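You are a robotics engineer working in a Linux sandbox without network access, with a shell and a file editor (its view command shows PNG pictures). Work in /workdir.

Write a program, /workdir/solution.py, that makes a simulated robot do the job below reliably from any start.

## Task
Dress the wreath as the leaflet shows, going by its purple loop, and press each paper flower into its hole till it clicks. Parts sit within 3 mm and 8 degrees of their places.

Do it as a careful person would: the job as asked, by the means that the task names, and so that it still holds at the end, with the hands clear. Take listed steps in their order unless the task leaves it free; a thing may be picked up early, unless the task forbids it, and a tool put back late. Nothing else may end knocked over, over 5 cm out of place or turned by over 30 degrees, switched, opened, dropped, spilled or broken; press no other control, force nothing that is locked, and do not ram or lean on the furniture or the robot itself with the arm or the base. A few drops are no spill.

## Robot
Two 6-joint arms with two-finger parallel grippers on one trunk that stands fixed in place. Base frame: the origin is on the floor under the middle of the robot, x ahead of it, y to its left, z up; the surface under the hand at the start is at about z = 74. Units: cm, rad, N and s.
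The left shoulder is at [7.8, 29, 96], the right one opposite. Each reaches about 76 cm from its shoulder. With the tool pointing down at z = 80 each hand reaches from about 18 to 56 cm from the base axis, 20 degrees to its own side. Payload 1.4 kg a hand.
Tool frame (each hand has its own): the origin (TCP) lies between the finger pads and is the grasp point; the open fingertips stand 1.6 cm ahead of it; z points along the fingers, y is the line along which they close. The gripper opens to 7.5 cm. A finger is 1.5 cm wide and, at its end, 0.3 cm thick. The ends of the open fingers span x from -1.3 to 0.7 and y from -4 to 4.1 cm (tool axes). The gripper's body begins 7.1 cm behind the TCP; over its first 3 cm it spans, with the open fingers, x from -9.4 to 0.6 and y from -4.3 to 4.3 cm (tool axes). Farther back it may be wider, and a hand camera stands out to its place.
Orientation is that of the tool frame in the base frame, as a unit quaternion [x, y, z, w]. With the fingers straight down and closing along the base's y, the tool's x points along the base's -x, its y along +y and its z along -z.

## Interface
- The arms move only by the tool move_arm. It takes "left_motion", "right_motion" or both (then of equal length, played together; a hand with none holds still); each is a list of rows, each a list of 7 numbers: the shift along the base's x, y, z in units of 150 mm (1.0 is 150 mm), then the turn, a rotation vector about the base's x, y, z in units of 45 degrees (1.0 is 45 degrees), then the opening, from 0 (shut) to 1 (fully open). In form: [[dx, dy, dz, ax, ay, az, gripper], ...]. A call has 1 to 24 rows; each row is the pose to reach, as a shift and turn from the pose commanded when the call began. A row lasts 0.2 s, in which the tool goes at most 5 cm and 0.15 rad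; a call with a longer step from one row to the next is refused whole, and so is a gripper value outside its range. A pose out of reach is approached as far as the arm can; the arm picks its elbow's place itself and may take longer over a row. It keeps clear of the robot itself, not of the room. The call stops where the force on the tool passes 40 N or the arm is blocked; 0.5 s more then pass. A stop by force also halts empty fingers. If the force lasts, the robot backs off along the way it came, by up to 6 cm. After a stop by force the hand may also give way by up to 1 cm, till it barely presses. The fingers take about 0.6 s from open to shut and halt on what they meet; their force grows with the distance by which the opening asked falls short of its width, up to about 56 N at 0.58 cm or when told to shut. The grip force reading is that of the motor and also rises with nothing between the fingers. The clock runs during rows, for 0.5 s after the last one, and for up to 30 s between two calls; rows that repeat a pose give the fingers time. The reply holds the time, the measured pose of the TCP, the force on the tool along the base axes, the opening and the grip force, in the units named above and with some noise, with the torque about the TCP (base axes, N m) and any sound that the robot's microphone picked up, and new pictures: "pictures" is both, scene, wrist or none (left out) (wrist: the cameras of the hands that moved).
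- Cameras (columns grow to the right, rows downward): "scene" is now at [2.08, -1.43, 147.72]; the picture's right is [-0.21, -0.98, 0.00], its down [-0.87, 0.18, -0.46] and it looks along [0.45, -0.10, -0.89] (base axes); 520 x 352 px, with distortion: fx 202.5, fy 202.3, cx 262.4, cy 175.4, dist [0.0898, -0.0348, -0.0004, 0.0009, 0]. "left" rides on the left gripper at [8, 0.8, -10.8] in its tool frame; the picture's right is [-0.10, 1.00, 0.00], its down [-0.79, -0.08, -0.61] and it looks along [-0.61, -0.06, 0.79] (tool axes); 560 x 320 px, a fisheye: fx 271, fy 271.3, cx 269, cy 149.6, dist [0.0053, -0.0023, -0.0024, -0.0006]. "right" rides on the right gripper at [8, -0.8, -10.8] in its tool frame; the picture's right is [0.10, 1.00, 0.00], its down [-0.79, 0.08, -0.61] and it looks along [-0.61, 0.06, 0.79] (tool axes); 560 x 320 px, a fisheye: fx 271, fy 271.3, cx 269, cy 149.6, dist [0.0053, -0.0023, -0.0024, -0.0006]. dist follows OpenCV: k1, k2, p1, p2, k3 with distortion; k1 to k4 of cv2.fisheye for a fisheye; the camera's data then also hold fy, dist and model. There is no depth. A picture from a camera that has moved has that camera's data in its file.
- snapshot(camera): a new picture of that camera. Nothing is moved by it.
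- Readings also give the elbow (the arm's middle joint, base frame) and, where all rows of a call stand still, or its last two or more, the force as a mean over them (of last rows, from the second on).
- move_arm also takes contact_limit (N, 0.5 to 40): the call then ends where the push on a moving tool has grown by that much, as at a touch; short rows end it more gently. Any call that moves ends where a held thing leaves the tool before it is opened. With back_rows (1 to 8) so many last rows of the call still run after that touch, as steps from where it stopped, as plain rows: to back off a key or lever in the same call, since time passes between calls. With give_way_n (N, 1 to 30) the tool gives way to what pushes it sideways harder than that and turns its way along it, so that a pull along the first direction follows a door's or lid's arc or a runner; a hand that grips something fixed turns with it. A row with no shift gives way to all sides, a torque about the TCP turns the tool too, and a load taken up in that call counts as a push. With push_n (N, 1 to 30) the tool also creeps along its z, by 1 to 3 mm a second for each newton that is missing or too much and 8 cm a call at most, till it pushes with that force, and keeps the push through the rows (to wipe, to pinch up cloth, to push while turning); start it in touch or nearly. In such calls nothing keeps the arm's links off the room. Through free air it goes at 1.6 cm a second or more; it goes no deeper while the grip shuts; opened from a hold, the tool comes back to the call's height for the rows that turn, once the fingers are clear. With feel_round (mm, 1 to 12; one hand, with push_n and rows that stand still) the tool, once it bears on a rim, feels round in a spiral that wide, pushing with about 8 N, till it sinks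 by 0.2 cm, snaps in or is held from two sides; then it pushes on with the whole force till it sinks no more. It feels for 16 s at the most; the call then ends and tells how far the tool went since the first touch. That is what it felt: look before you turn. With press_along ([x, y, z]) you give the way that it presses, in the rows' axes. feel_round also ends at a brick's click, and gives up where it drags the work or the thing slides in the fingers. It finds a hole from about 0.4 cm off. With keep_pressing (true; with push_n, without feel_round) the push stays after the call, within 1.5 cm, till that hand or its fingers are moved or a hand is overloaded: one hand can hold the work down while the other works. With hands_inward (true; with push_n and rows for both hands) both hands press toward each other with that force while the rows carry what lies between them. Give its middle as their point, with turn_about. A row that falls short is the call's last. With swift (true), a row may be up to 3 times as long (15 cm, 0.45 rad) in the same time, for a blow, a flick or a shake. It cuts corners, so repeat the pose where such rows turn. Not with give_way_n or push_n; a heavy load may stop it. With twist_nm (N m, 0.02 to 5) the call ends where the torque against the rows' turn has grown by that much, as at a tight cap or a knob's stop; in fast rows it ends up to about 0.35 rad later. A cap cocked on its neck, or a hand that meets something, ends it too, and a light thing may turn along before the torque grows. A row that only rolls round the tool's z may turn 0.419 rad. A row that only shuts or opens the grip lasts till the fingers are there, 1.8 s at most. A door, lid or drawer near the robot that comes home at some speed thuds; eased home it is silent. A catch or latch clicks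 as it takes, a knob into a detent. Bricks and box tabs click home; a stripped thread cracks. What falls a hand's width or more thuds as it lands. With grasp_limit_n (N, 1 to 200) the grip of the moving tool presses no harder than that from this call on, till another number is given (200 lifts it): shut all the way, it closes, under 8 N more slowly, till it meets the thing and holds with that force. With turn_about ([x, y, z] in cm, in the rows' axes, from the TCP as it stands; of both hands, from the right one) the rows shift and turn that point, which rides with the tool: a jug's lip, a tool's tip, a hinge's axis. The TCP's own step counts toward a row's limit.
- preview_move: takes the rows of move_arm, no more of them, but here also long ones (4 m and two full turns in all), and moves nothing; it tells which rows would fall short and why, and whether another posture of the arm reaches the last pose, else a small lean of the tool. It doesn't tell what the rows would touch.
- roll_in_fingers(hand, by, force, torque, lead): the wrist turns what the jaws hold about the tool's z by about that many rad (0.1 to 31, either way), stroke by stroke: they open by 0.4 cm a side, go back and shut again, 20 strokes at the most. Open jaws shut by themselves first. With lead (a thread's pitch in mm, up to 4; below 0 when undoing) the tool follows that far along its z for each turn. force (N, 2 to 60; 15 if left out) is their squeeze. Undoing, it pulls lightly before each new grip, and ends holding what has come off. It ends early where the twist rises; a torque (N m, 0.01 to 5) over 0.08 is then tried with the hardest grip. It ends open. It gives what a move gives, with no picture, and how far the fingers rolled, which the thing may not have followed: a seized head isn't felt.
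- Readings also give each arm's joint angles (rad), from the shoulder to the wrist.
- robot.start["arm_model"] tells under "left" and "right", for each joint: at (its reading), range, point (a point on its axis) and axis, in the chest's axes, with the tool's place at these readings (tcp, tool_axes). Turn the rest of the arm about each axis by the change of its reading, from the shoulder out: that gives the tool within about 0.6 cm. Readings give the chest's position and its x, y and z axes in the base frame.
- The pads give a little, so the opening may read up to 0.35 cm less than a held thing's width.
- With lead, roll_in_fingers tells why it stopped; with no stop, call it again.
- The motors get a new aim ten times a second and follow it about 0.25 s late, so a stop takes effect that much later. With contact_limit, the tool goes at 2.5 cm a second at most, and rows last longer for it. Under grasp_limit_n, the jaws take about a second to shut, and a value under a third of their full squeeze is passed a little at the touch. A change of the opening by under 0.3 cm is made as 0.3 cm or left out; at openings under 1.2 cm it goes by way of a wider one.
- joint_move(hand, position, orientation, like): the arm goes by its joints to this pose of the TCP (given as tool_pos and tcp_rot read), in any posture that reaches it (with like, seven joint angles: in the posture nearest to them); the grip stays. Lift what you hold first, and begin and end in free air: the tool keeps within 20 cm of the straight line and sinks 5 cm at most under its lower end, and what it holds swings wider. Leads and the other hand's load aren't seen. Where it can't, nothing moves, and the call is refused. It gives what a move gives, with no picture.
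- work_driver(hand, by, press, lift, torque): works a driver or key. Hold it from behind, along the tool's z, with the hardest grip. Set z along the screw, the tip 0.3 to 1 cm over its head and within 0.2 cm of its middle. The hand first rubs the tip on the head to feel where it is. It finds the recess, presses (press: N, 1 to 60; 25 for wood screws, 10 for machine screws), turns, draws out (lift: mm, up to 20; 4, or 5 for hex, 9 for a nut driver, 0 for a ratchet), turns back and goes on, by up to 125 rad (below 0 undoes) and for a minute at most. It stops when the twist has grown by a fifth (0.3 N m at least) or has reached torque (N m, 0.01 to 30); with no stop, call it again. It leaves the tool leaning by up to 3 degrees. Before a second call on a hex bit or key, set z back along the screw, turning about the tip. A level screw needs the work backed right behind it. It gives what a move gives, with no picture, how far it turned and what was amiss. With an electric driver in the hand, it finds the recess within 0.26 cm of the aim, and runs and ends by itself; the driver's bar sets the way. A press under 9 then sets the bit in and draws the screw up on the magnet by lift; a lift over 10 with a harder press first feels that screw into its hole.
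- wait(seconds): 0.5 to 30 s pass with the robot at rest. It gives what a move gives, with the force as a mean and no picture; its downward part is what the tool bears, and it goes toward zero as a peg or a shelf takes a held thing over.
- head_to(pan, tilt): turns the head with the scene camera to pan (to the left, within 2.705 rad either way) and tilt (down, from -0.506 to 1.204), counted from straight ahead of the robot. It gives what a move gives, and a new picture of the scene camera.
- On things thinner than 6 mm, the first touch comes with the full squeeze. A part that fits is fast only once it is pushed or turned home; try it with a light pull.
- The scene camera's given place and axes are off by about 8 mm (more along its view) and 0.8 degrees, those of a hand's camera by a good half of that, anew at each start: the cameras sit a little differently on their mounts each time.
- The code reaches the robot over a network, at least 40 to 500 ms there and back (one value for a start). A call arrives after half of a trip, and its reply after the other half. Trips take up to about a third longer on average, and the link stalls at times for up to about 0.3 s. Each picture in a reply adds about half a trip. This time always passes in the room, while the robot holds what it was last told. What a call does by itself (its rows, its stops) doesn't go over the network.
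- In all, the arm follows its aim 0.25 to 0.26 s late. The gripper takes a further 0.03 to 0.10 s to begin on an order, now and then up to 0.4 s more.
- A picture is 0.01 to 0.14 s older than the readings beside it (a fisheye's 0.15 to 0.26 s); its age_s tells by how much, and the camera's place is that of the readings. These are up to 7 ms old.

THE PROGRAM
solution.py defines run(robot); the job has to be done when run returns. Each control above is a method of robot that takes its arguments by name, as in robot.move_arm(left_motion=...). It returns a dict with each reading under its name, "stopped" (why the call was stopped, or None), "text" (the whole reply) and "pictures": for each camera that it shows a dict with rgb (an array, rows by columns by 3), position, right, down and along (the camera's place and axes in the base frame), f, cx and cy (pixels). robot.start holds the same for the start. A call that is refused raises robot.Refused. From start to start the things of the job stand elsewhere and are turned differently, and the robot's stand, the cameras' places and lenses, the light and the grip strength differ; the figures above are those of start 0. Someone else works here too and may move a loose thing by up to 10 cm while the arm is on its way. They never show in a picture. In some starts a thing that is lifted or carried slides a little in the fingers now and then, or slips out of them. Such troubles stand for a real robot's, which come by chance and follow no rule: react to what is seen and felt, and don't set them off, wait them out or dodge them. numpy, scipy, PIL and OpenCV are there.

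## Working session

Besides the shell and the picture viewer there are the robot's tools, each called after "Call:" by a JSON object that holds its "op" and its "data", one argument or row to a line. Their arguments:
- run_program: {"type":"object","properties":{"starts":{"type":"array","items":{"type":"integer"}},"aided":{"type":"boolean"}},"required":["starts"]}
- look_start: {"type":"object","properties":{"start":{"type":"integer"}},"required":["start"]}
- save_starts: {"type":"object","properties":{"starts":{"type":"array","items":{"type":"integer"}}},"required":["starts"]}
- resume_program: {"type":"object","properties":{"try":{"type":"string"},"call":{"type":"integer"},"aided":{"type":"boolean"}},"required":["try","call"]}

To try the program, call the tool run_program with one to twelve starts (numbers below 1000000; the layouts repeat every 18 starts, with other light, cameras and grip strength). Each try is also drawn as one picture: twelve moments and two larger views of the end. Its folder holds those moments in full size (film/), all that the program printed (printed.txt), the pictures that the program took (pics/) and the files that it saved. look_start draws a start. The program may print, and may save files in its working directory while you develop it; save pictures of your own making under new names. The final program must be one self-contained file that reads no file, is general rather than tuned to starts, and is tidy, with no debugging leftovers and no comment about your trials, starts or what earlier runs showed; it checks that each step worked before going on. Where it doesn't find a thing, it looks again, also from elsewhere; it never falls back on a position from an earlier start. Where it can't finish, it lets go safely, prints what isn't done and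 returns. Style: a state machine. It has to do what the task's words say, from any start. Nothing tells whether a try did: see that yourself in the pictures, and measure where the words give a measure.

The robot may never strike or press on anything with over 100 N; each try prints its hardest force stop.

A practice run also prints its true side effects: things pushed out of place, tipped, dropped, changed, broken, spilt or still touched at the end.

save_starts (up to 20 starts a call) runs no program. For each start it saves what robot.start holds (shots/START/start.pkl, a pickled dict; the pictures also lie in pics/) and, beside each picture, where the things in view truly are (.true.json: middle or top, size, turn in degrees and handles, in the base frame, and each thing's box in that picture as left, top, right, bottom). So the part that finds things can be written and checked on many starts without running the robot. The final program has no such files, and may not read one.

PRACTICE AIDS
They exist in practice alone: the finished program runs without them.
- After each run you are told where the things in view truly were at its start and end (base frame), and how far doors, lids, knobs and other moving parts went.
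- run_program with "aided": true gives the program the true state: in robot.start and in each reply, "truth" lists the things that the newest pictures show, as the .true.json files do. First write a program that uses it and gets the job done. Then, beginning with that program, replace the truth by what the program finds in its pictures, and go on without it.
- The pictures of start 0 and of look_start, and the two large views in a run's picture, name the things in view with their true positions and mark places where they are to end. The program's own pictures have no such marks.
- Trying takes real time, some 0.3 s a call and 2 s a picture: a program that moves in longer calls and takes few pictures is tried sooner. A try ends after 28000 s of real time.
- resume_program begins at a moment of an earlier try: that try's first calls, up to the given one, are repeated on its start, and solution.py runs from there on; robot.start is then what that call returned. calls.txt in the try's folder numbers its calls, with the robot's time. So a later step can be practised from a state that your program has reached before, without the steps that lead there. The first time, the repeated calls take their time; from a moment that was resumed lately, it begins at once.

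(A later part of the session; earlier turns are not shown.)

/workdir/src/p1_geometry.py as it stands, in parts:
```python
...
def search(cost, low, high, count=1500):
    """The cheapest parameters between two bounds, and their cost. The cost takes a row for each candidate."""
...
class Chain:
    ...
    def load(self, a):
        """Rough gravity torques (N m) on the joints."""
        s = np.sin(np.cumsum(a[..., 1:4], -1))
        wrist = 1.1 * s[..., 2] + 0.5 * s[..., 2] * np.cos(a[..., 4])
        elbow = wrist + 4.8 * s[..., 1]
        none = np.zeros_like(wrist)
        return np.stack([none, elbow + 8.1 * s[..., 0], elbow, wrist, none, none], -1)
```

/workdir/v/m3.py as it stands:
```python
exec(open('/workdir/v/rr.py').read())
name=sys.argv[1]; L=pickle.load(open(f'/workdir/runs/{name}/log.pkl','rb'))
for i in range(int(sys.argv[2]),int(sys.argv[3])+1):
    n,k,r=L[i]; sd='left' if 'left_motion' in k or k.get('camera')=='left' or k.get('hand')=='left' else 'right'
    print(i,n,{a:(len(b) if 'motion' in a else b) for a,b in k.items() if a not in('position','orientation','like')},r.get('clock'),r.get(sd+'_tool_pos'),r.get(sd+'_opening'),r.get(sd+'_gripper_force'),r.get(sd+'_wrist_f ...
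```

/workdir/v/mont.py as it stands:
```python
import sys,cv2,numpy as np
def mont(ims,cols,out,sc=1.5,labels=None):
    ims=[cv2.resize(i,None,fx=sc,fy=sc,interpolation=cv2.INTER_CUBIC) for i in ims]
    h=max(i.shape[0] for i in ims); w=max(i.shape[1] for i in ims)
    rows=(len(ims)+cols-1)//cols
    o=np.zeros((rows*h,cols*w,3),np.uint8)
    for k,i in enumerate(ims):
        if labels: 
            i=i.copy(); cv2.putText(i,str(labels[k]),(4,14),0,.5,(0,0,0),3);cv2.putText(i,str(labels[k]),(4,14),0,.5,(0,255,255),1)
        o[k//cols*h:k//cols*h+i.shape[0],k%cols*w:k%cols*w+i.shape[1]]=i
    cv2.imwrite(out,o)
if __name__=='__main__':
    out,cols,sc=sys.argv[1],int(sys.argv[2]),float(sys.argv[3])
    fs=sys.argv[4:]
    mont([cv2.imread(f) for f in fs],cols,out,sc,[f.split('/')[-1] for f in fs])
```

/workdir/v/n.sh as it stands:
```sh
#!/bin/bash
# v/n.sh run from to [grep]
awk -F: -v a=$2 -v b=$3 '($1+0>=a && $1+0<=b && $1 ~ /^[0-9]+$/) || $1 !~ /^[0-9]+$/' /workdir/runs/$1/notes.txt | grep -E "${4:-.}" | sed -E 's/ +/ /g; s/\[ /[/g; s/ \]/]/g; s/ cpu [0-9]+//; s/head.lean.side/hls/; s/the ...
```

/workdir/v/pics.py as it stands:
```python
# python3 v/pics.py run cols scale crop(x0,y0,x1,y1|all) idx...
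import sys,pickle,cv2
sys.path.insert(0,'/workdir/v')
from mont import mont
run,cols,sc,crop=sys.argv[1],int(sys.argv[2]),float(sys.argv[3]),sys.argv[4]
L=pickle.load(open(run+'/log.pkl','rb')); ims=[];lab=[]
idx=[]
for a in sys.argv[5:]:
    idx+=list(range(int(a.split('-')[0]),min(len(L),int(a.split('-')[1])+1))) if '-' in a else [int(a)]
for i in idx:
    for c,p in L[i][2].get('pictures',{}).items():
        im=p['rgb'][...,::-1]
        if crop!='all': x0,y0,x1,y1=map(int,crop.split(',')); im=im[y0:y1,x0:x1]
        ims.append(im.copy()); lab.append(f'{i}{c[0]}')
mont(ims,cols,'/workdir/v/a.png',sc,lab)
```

```bash
cd /workdir; W=200 v/n.sh 022_start39 1085 1277 | grep -vE "ghost|seated|fit t|stray|CARRY|APPROACH|hold waist"; python3 v/pics.py runs/022_start39 6 1.6 170,20,370,200 1098-1170
```

```text
1086: locate True 4 yellow [40.8 51.8 75.7] t52 az-26 tries 8.75 centre [40.5 52. 75.4] truth chrys [40.9, 51.9, 75.4] t52
1086: lastlook True kin [0.27 0.17 -0.03] seen [0.06 0.02 0.05] waist [0.19 0.19 0.61] clear 1.0 elbow 0.83
1089: peg [-5.2 2.3 -3.5 0.] 0.33 None None t52
1089: insertion 8 5.08 heading 272 neighbours True True
1094: insertion 8 8.57 heading 272 neighbours True True
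1098: THREAD clock 2599.1 left yellow [40.8 51.8 75.7] t52 az-26 tries 8.75 hole 8
1100: peg [-0.5 0.1 -0.5 -0.5] 0.69 waist [-0.01 -0.04 0.67] slant 24 skew 20 tip [1.04 -0.94 2.99] tilt 1] t0
1100: eyelet [-0.24 -0.44 0.] 0.96
1107: contact out spot [-0.53 -0.02] believed [0.01 -0.12 -0.47] level -0.24 true z -0.5] t3
1109: contact out spot [-0.68 0.02] believed [0.06 -0.07 -0.67] level -0.24 true z -0.6] t2
1111: contact out spot [-0.71 0.01] believed [0.05 -0.03 -0.74] level -0.24 true z -0.6] t2
1114: peg [-0.2 0.2 0. -0.5] 0.72 waist [0.01 -0.03 0.68] slant 23 skew 20 tip [1.02 -0.96 3.01] tilt 1] t1
1114: eyelet [-0.08 0. 0.] 0.99
1121: land 7 [-1.9 1.8]
1125: contact out spot [0.31 0.48] believed [0.26 0.29 0.25] level -0.63 true z -0.0] t3
1128: peg [-1. -0.1 -1. 0.5] 0.68 waist [-0. -0.05 0.67] slant 25 skew 21 tip [1.05 -1.01 2.97] tilt 2] t4
1128: eyelet [-0.04 -0.48 0.] 0.96
1134: contact out spot [0.26 0.48] believed [0.22 0.21 0.24] level -0.59 true z -0.0] t4
1137: peg [-0.5 -0.1 -0.5 0.5] 0.7 waist [-0.01 -0.07 0.66] slant 25 skew 21 tip [1.07 -1.04 2.94] tilt 1] t3
1137: eyelet [-0.04 -0.44 0.] 0.91
1144: land 7 [0.9 1.5]
1146: contact out spot [0.24 0.39] believed [0.19 0.22 0.22] level -0.56 true z -0.0] t3
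1149: peg [-0.1 -0.3 -0.5 0.5] 0.72 waist [-0.03 -0.09 0.65] slant 27 skew 20 tip [1.1 -1.04 2.91] tilt 1] t3
1149: eyelet [-0.04 -0.44 0.] 0.96
1157: land 7 [1.7 -10.9]
1159: contact out spot [-0.63 0.04] believed [0.12 -0.13 -0.26] level -0.52 true z -0.5] t4
1161: contact out spot [-0.6 0.07] believed [0.17 -0.12 -0.34] level -0.52 true z -0.5] t3
1163: contact out spot [-0.6 0.06] believed [0.15 -0.07 -0.41] level -0.52 true z -0.6] t3
1166: peg [-0.3 0.4 0. 0.] 0.74 waist [-0.03 -0.08 0.66] slant 26 skew 21 tip [1.07 -1.06 2.92] tilt 1] t2
1166: eyelet [0. -0.6 0.] 0.94
1175: contact out spot [0.45 0.98] believed [0.55 0.62 0.47] level -0.9 true z -0.0] t8
1178: peg [-4.1 1.6 -2. 3.] 0.7 waist [-0.09 -0.09 0.61] slant 29 skew 26 tip [1.1 -1.29 2.72] tilt 6] t9
1178: eyelet [-0.12 -0.84 0.] 0.85
1180: insertion 8 21.97 heading 256 neighbours True True
1180: LAY_DOWN clock 2741.1 left yellow [40.8 51.8 75.7] t52 az-26 tries 8.75 hole 8
1180: lay 4.36 [34.85 33.78 78.41] tilt 52 az 17
1185: SURVEY clock 2761.2 left yellow [34.8 33.8 78.1] t52 az17 tries 9.25 hole 8
1188: PLAN clock 2765.5 left yellow [34.8 33.8 78.1] t52 az17 tries 9.25 hole 8
1188: grasp left cost 3.61 hls [18, -26, 0] [7.41 0.1 0.51] slant 26 skew 0 gap 0.86 1
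1188: grasp right cost 11.7 hls [41, 56, 7] [7.15 0. 0.58] slant 104 skew -14 gap 0.24 18
1188: INSPECT clock 2765.5 left yellow [34.8 33.8 78.1] t52 az17 tries 9.25 hole 8
1194: locate True 2 yellow [34.5 33.9 77.9] t52 az33 tries 9.5 centre [34.2 33.7 77.6] truth chrys [34.5, 33.9, 77.6] t52
1194: PLAN clock 2783.1 left yellow [34.5 33.9 77.9] t52 az33 tries 9.5 hole 8
1194: grasp left cost 3.81 hls [32, -26, 0] [7.19 -0.1 0.65] slant 26 skew 1 gap 0.75 1
1194: grasp right cost 11.68 hls [50, 55, 4] [7.23 -0.1 0.64] slant 105 skew -11 gap 0.29 18
1194: TAKE clock 2783.1 left yellow [34.5 33.9 77.9] t52 az33 tries 9.5 hole 8
1197: locate True 3 yellow [34.6 33.9 77.9] t52 az30 tries 9.5 centre [34.2 33.7 77.6] truth chrys [34.5, 33.9, 77.6] t52
1197: grasp left cost 3.81 hls [28, -26, 0] [7.27 0.02 0.62] slant 26 skew 2 gap 0.7 19
1200: locate True 4 yellow [34.5 33.9 77.8] t52 az29 tries 9.5 centre [34.2 33.7 77.5] truth chrys [34.5, 33.9, 77.6] t52
1200: lastlook True kin [-0.05 -0.13 -0.02] seen [0.04 0. 0.05] waist [-0.16 -0.11 0.65] clear 1.0 elbow 1.31
1203: peg [-0.5 -0.8 -0.5 -1.5] 0.17 None None t52
1203: insertion 8 6.51 heading 272 neighbours True True
1207: THREAD clock 2820.4 left yellow [34.5 33.9 77.8] t52 az29 tries 9.5 hole 8
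1209: peg [1.1 -5.5 1. -1.] 0.3 waist [-0.29 0.04 0.66] slant 36 skew -1 tip [1.32 0.08 2.83] tilt 11] t2
1209: eyelet [-0.84 -1.52 0.] 0.55
1211: peg [-1.2 5.6 0.5 1.] 0.7 waist [-0.33 0.1 0.64] slant 26 skew 3 tip [0.85 -0.04 3.07] tilt 11] t9
1211: eyelet [0.04 0.04 0.] 0.5
1213: peg [-0.2 -0.5 0. -1.] 0.77 waist [-0.3 0.11 0.66] slant 26 skew 3 tip [0.86 -0.05 3.1] tilt 1] t4
1213: eyelet [0. -0.16 0.] 0.81
1221: contact out spot [0.62 0.61] believed [0.43 0.54 -0.05] level -0.24 true z -0.1 t27
1224: peg [0.4 1.2 0.5 4.] 0.07 None None t27
1224: eyelet [0.04 0.04 0.] 0.86
1226: peg [1.7 10. 1.5 5.] 0.27 None None t27
1226: insertion 8 7.2 heading 288 neighbours True True
1231: insertion 8 7.53 heading 284 neighbours True True
1236: insertion 8 12.83 heading 272 neighbours True True
1240: THREAD clock 2873.6 left yellow [34.5 33.9 77.8] t52 az29 tries 9.5 hole 8
1242: peg [3. 6.1 5. 0.] 0.43 waist [-0.21 0.13 0.51] slant -1 skew 12 tip [-0.27 -0.45 3.14] tilt 11 t14
1242: eyelet [-0.48 -0.92 0.] 0.88
1244: peg [0.4 2.8 -0.5 4.] 0.44 waist [-0.32 0.13 0.44] slant -2 skew 12 tip [-0.43 -0.45 3.07] tilt 1] t8
1244: eyelet [-0.08 0.04 0.] 0.96
1247: contact out spot [-0.03 -0.19] believed [0.04 -0.15 -0.31] level -0.24 true z -0.5] t7
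1249: contact out spot [-0.04 -0.21] believed [0.01 -0.12 -0.37] level -0.24 true z -0.5] t7
1251: contact out spot [-0.03 -0.23] believed [0.15 -0.16 -0.39] level -0.24 true z -0.5] t7
1254: peg [-0.4 -0.4 -1. 2.] 0.49 waist [-0.39 0.11 0.39] slant 1 skew 12 tip [-0.37 -0.46 3.03] tilt 3] t8
1254: eyelet [0. -0.16 0.] 0.72
1258: contact out spot [0.29 0.35] believed [0.02 0.3 0.29] level -0.4 true z -0.0] t7
1260: contact out spot [0.25 0.34] believed [-0.04 0.42 0.31] level -0.4 true z -0.0] t7
1262: contact out spot [0.2 0.64] believed [-0.08 0.37 0.22] level -0.4 true z -0.0] t7
1265: peg [0.3 -1.9 -1.5 1.] 0.4 waist [-0.45 0.04 0.35] slant 5 skew 10 tip [-0.23 -0.43 3.] tilt 5] t9
1265: eyelet [0.08 0. 0.] 0.76
1267: peg [2.7 2.5 -1. 0.5] 0.44 waist [-0.43 -0.03 0.35] slant 0 skew 6 tip [-0.44 -0.29 3.04] tilt 7 t12
1267: eyelet [0.08 -0.08 0.] 0.86
1269: insertion 8 17.76 heading 52 neighbours True True
1269: LAY_DOWN clock 2916.4 left yellow [34.5 33.9 77.8] t52 az29 tries 9.5 hole 8
1269: lay 4.37 [39.63 33.36 78.14] tilt 52 az 115
1274: SURVEY clock 2934.8 left yellow [39.6 33.4 78.] t52 az115 tries 10.25 hole 8
```

View /workdir/v/a.png

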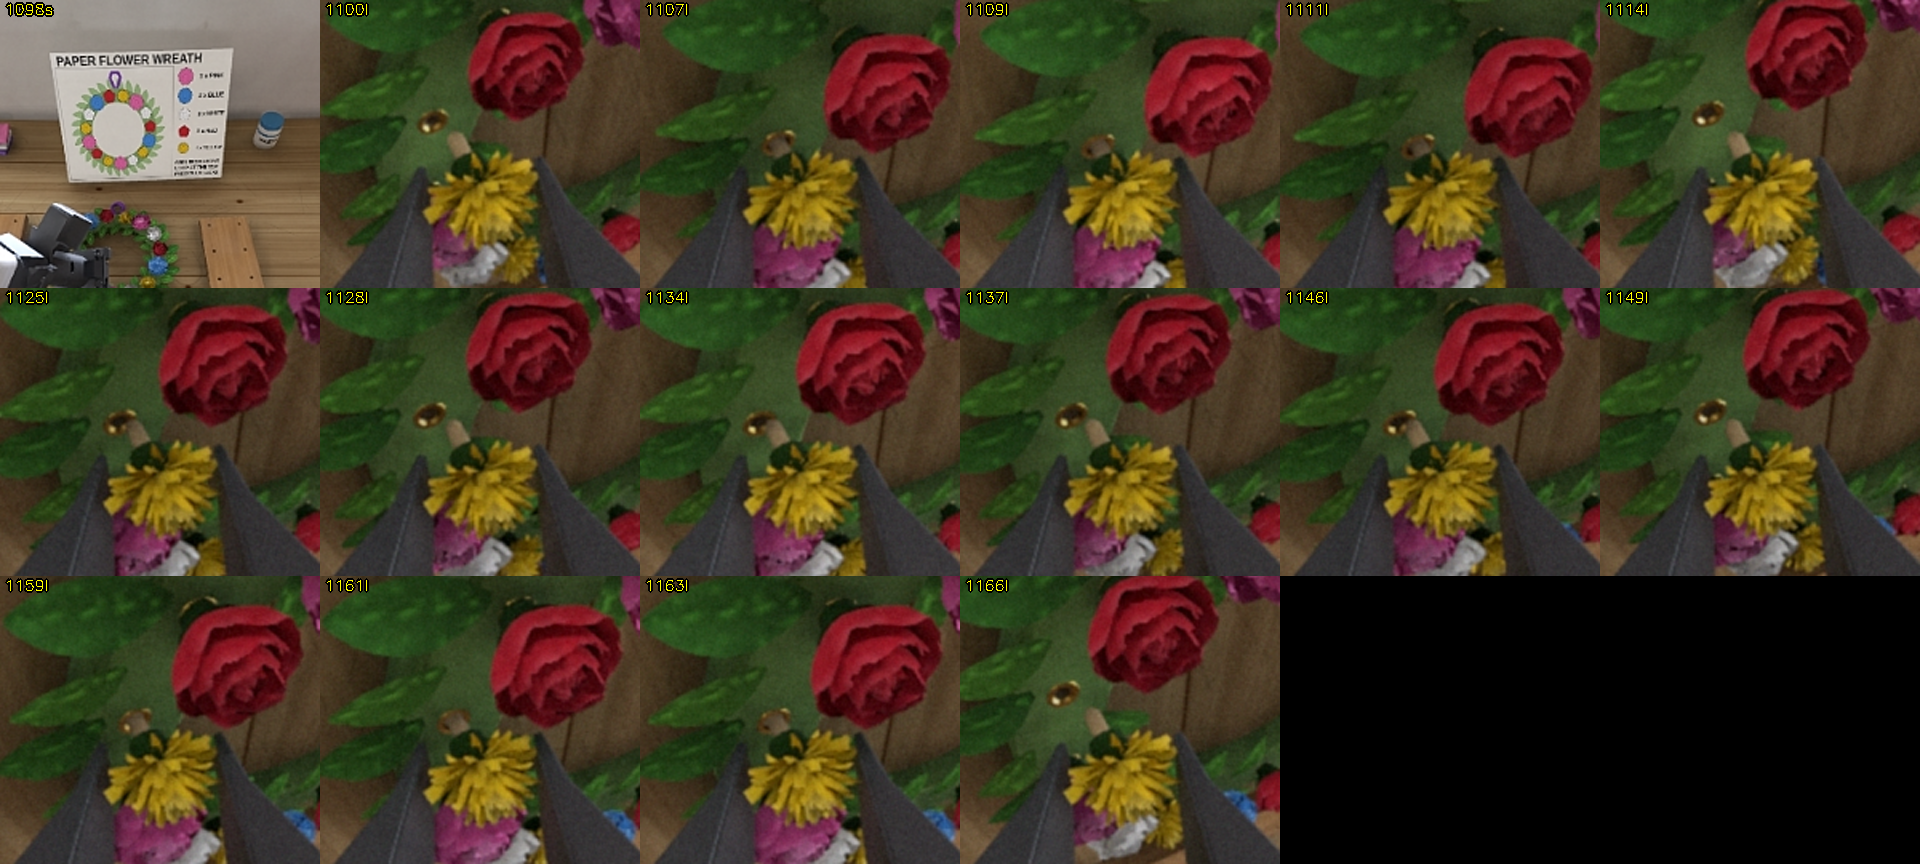

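```bash
cd /workdir; cat > v/h4.py <<'E'
import re,glob,numpy as np
np.set_printoptions(suppress=True,linewidth=200,precision=2)
rows=[]
for d in sorted(glob.glob('/workdir/runs/0(19|22)_*'.replace('(19|22)','22'))+glob.glob('/workdir/runs/019_*')):
    first=None
    for l in open(d+'/notes.txt'):
        if 'THREAD' in l: first=None; n=0
        if 'eyelet' in l: n=0
        m=re.search(r'contact (IN|out) spot \[(.*?)\] believed \[(.*?)\] level (\S+) true z ([-\d.]+)',l)
        if m:
            s=np.array(m[2].split(),float); b=np.array(m[3].split(),float); lv=float(m[4])
            if first is None: first=lv
            n+=1
            rows.append((int(d[-11:-8]),int(d[-2:]),int(l.split(':')[0]),m[1]=='IN',n,*s,b[2]+lv-first,float(m[5])))
A=np.array(rows,float); print(len(A))
out=A[A[:,3]==0]
print('out, 3rd look, truly in'); print(out[(out[:,4]==3)&(out[:,8]<-.35)])
print('out, truly out, low'); print(out[(out[:,8]>-.25)&(out[:,7]<-.35)])
print('IN but not', A[(A[:,3]==1)&(A[:,8]>-.45)])
i=A[A[:,3]==1]; print('IN depth err',np.percentile(i[:,7]-i[:,8],[1,10,50,90,99]))
E
python3 v/h4.py
```

```text
771
out, 3rd look, truly in
[[  19.     32.    908.      0.      3.     -0.8     0.35   -1.04   -1.3 ]
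 [  22.     39.   1111.      0.      3.     -0.71    0.01   -0.74   -0.6 ]
 [  22.     39.   1163.      0.      3.     -0.6     0.06   -0.69   -0.6 ]
 [  22.     39.   1251.      0.      3.     -0.03   -0.23   -0.39   -0.5 ]
 [  22.     49.    123.      0.      3.     -0.24    0.02   -1.03   -0.7 ]]
out, truly out, low
[[  19.     24.    312.      0.      1.      0.64   -1.29   -0.38    0.  ]
 [  19.     25.    439.      0.      2.     -0.27    0.07   -0.4     0.  ]
 [  19.     25.    441.      0.      3.      0.12    0.16   -0.48   -0.1 ]
 [  19.     25.    455.      0.      1.     -0.72   -0.1    -0.37    0.  ]
 [  19.     35.    646.      0.      2.     -0.41    0.     -0.38   -0.2 ]
 [  22.     36.    689.      0.      1.     -0.37    0.1    -0.36    0.  ]
 [  22.     36.    693.      0.      3.      0.15    0.04   -0.41    0.  ]
 [  22.     36.    715.      0.      3.     -0.24   -0.07   -0.44   -0.1 ]
 [  22.     36.    726.      0.      3.     -0.09   -0.12   -0.4     0.  ]
 [  22.     36.    743.      0.      3.      0.16    0.35   -0.42   -0.1 ]
 [  22.     36.    751.      0.      2.     -0.26    0.04   -0.36    0.  ]
 [  22.     36.    753.      0.      3.     -0.19    0.     -0.45    0.  ]
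 [  22.     36.    766.      0.      2.     -0.12    0.13   -0.39   -0.1 ]
 [  22.     36.    768.      0.      3.     -0.19    0.13   -0.5    -0.2 ]
 [  22.     36.   1281.      0.      2.     -0.33    0.     -0.47   -0.2 ]
 [  22.     38.    302.      0.      2.     -0.5    -0.08   -0.36   -0.  ]
 [  22.     38.    304.      0.      3.     -0.45   -0.07   -0.43   -0.  ]
 [  22.     39.    992.      0.      1.     -0.4    -0.11   -0.47   -0.15]
 [  22.     44.    192.      0.      1.     -0.18    0.02   -0.44   -0.2 ]
 [  22.     49.    572.      0.      1.     -0.48   -0.08   -0.36   -0.  ]
 [  22.     49.    576.      0.      3.     -0.37   -0.03   -0.36   -0.  ]
 [  22.     53.   1142.      0.      1.     -0.36    0.07   -0.41   -0.2 ]]
IN but not [[ 19.    35.   298.     1.     1.    -2.38  -0.18  -1.11   4.9 ]]
IN depth err [-0.34 -0.15  0.06  0.24  0.4 ]
```

```bash
cd /workdir; cat > v/h5.py <<'E'
import pickle,glob,sys,numpy as np
for d in sorted(glob.glob(f'/workdir/runs/{sys.argv[1]}_*')):
    L=pickle.load(open(d+'/log.pkl','rb')); N=[l for l in open(d+'/notes.txt') if l.split()[1].isupper()]
    last=None; out=[]
    for i,(n,k,r) in enumerate(L):
        W=[t for t in r.get('truth',[]) if 'leafy' in t['name']]
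        if not W: continue
        c=np.r_[W[0]['centre'][:2],W[0]['yaw']]
        if last is None: first=c
        elif np.hypot(*(c-last)[:2])>.45 or abs(c[2]-last[2])>2.5:
            st=[l.split()[1] for l in N if l[0].isdigit() and int(l.split(':')[0])<i][-1:]
            out.append(f'{i}{st} {(c-last).round(1)}')
        last=c
    print(d[-2:],(last-first).round(1),*out)
E
python3 v/h5.py 022 | cut -c1-700
```

```text
36 [2.3 2.4 8. ] 330['THREAD'] [0.5 0.5 3. ] 350['THREAD'] [0.5 0.5 2. ] 655['PRESS'] [0.2 0.1 7. ]
37 [-0.2  0.   1. ]
38 [2.6 0.5 2. ] 385['TAKE'] [ 2.3  0.6 -1. ]
39 [ 0.4 -1.2  7. ] 687['PRESS'] [-0.5  0.1 -2. ]
40 [0.3 0.  0. ]
41 [0.1 0.2 1. ]
43 [-0.7  0.3  2. ] 851['PRESS'] [-0.1  0.5  0. ]
44 [-0.9  0.3  0. ] 671['PRESS'] [-0.5  0.3  1. ]
45 [ 0.2 -0.3  0. ]
49 [0.2 0.1 2. ]
50 [0.3 0.2 0. ]
53 [-0.1  0.   2. ]
```

```bash
cd /workdir; W=200 v/n.sh 022_start38 372 392; python3 v/m3.py 022_start38 378 388 | cut -c1-200; python3 v/pics.py runs/022_start38 3 1.2 all 376-390
```

```text
377: fit t 74 [35.51 -22.9 75.67] slip [-0.04 -0.02 -0.01] like 1.0
377: locate True 2 white [35.4 -22.9 75.7] t63 az115 tries 0.25 centre [35.9 -23.9 75.2] truth rose [36.1, -24.0, 75.2] t63
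377: PLAN clock 720.5 right white [35.4 -22.9 75.7] t63 az115 tries 0.25 hole 6
377: grasp left cost 6.86 hls [52, 6, -35] [4.77 0.4 1.08] slant 32 skew 23 gap -0.05 0
377: grasp right cost 2.14 hls [115, -30, -6] [6.33 0.06 0.71] slant 33 skew -3 gap 0.52 1
377: TAKE clock 720.5 right white [35.4 -22.9 75.7] t63 az115 tries 0.25 hole 6
380: fit t 75 [35.6 -22.81 75.68] slip [0.04 0.04 0.] like 1.0
380: locate True 3 white [35.6 -22.8 75.8] t63 az115 tries 0.25 centre [36.1 -23.8 75.2] truth rose [36.1, -24.0, 75.2] t63
380: grasp right cost 2.23 hls [113, -28, -7] [6.32 0.07 0.66] slant 35 skew -1 gap 0.46 1
383: fit t 75 [35.66 -22.78 75.63] slip [0.06 0.04 0.] like 1.0
383: locate True 4 white [35.7 -22.8 75.7] t63 az116 tries 0.25 centre [36.2 -23.8 75.2] truth rose [36.1, -24.0, 75.2] t63
383: lastlook True kin [-0.31 0.13 1.55] seen [-0. -0.07 0.03] waist [-0.46 0.13 2.24] clear 1.0 elbow 2.02
386: fit t 78 [35.99 -22.75 75.41] slip [0.4 0.1 0.02] like 0.98
386: locate True 4 white [36.4 -22.7 75.7] t63 az116 tries 0.25 centre [36.9 -23.7 75.1] truth rose [37.3, -23.9, 75.2] t64
386: lastlook True kin [0.22 2.25 0.3] seen [0.06 -0.61 0.28] waist [0.13 1.71 1.25] clear 0.96 elbow 2.03
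387: SURVEY clock 750.5 right white [36.4 -22.7 75.7] ? tries 1.25 hole 6
391: seated 6 missing 0 ring [46.46 -2. -0.07] boards [42.94 -31.56 0.02 41.69 25.81 0.02]
391: INSPECT clock 757.5 right white [37. -22.5 76.8] ? tries 1.25 hole 6
378 move_arm {'right_motion': 24} 731.6 [34.34, -21.05, 82.31] 6.3 0.0 [0.9, -0.9, 2.5] []
379 joint_move {'hand': 'right'} 732.4 [34.36, -21.12, 82.35] 6.3 0.0 [0.3, 0.3, 0.2] []
380 snapshot {'camera': 'right'} None None None None None ['taken']
381 move_arm {'right_motion': 3} 735.7 [34.97, -20.85, 82.5] 6.3 0.0 [-0.4, -1.0, -4.0] []
382 move_arm {'right_motion': 13} 738.9 [35.34, -21.93, 77.84] 6.21 0.1 [-10.7, -0.1, 23.8] []
383 snapshot {'camera': 'right'} None None None None None ['taken']
384 move_arm {'right_motion': 5} 742.7 [35.23, -21.14, 81.12] 6.3 0.0 [-0.9, -1.6, -3.5] []
385 move_arm {'right_motion': 13} 745.9 [37.49, -21.22, 77.07] 6.26 0.0 [-9.4, -1.4, 22.9] []
386 snapshot {'camera': 'right'} None None None None None ['taken']
387 move_arm {'right_motion': 9} 750.5 [36.49, -19.98, 84.08] 6.3 0.0 [0.9, -2.8, -3.8] []
388 move_arm {'right_motion': 13} 753.7 [32.29, -45.4, 92.32] 6.3 0.0 [-0.8, 0.5, -3.2] []
```

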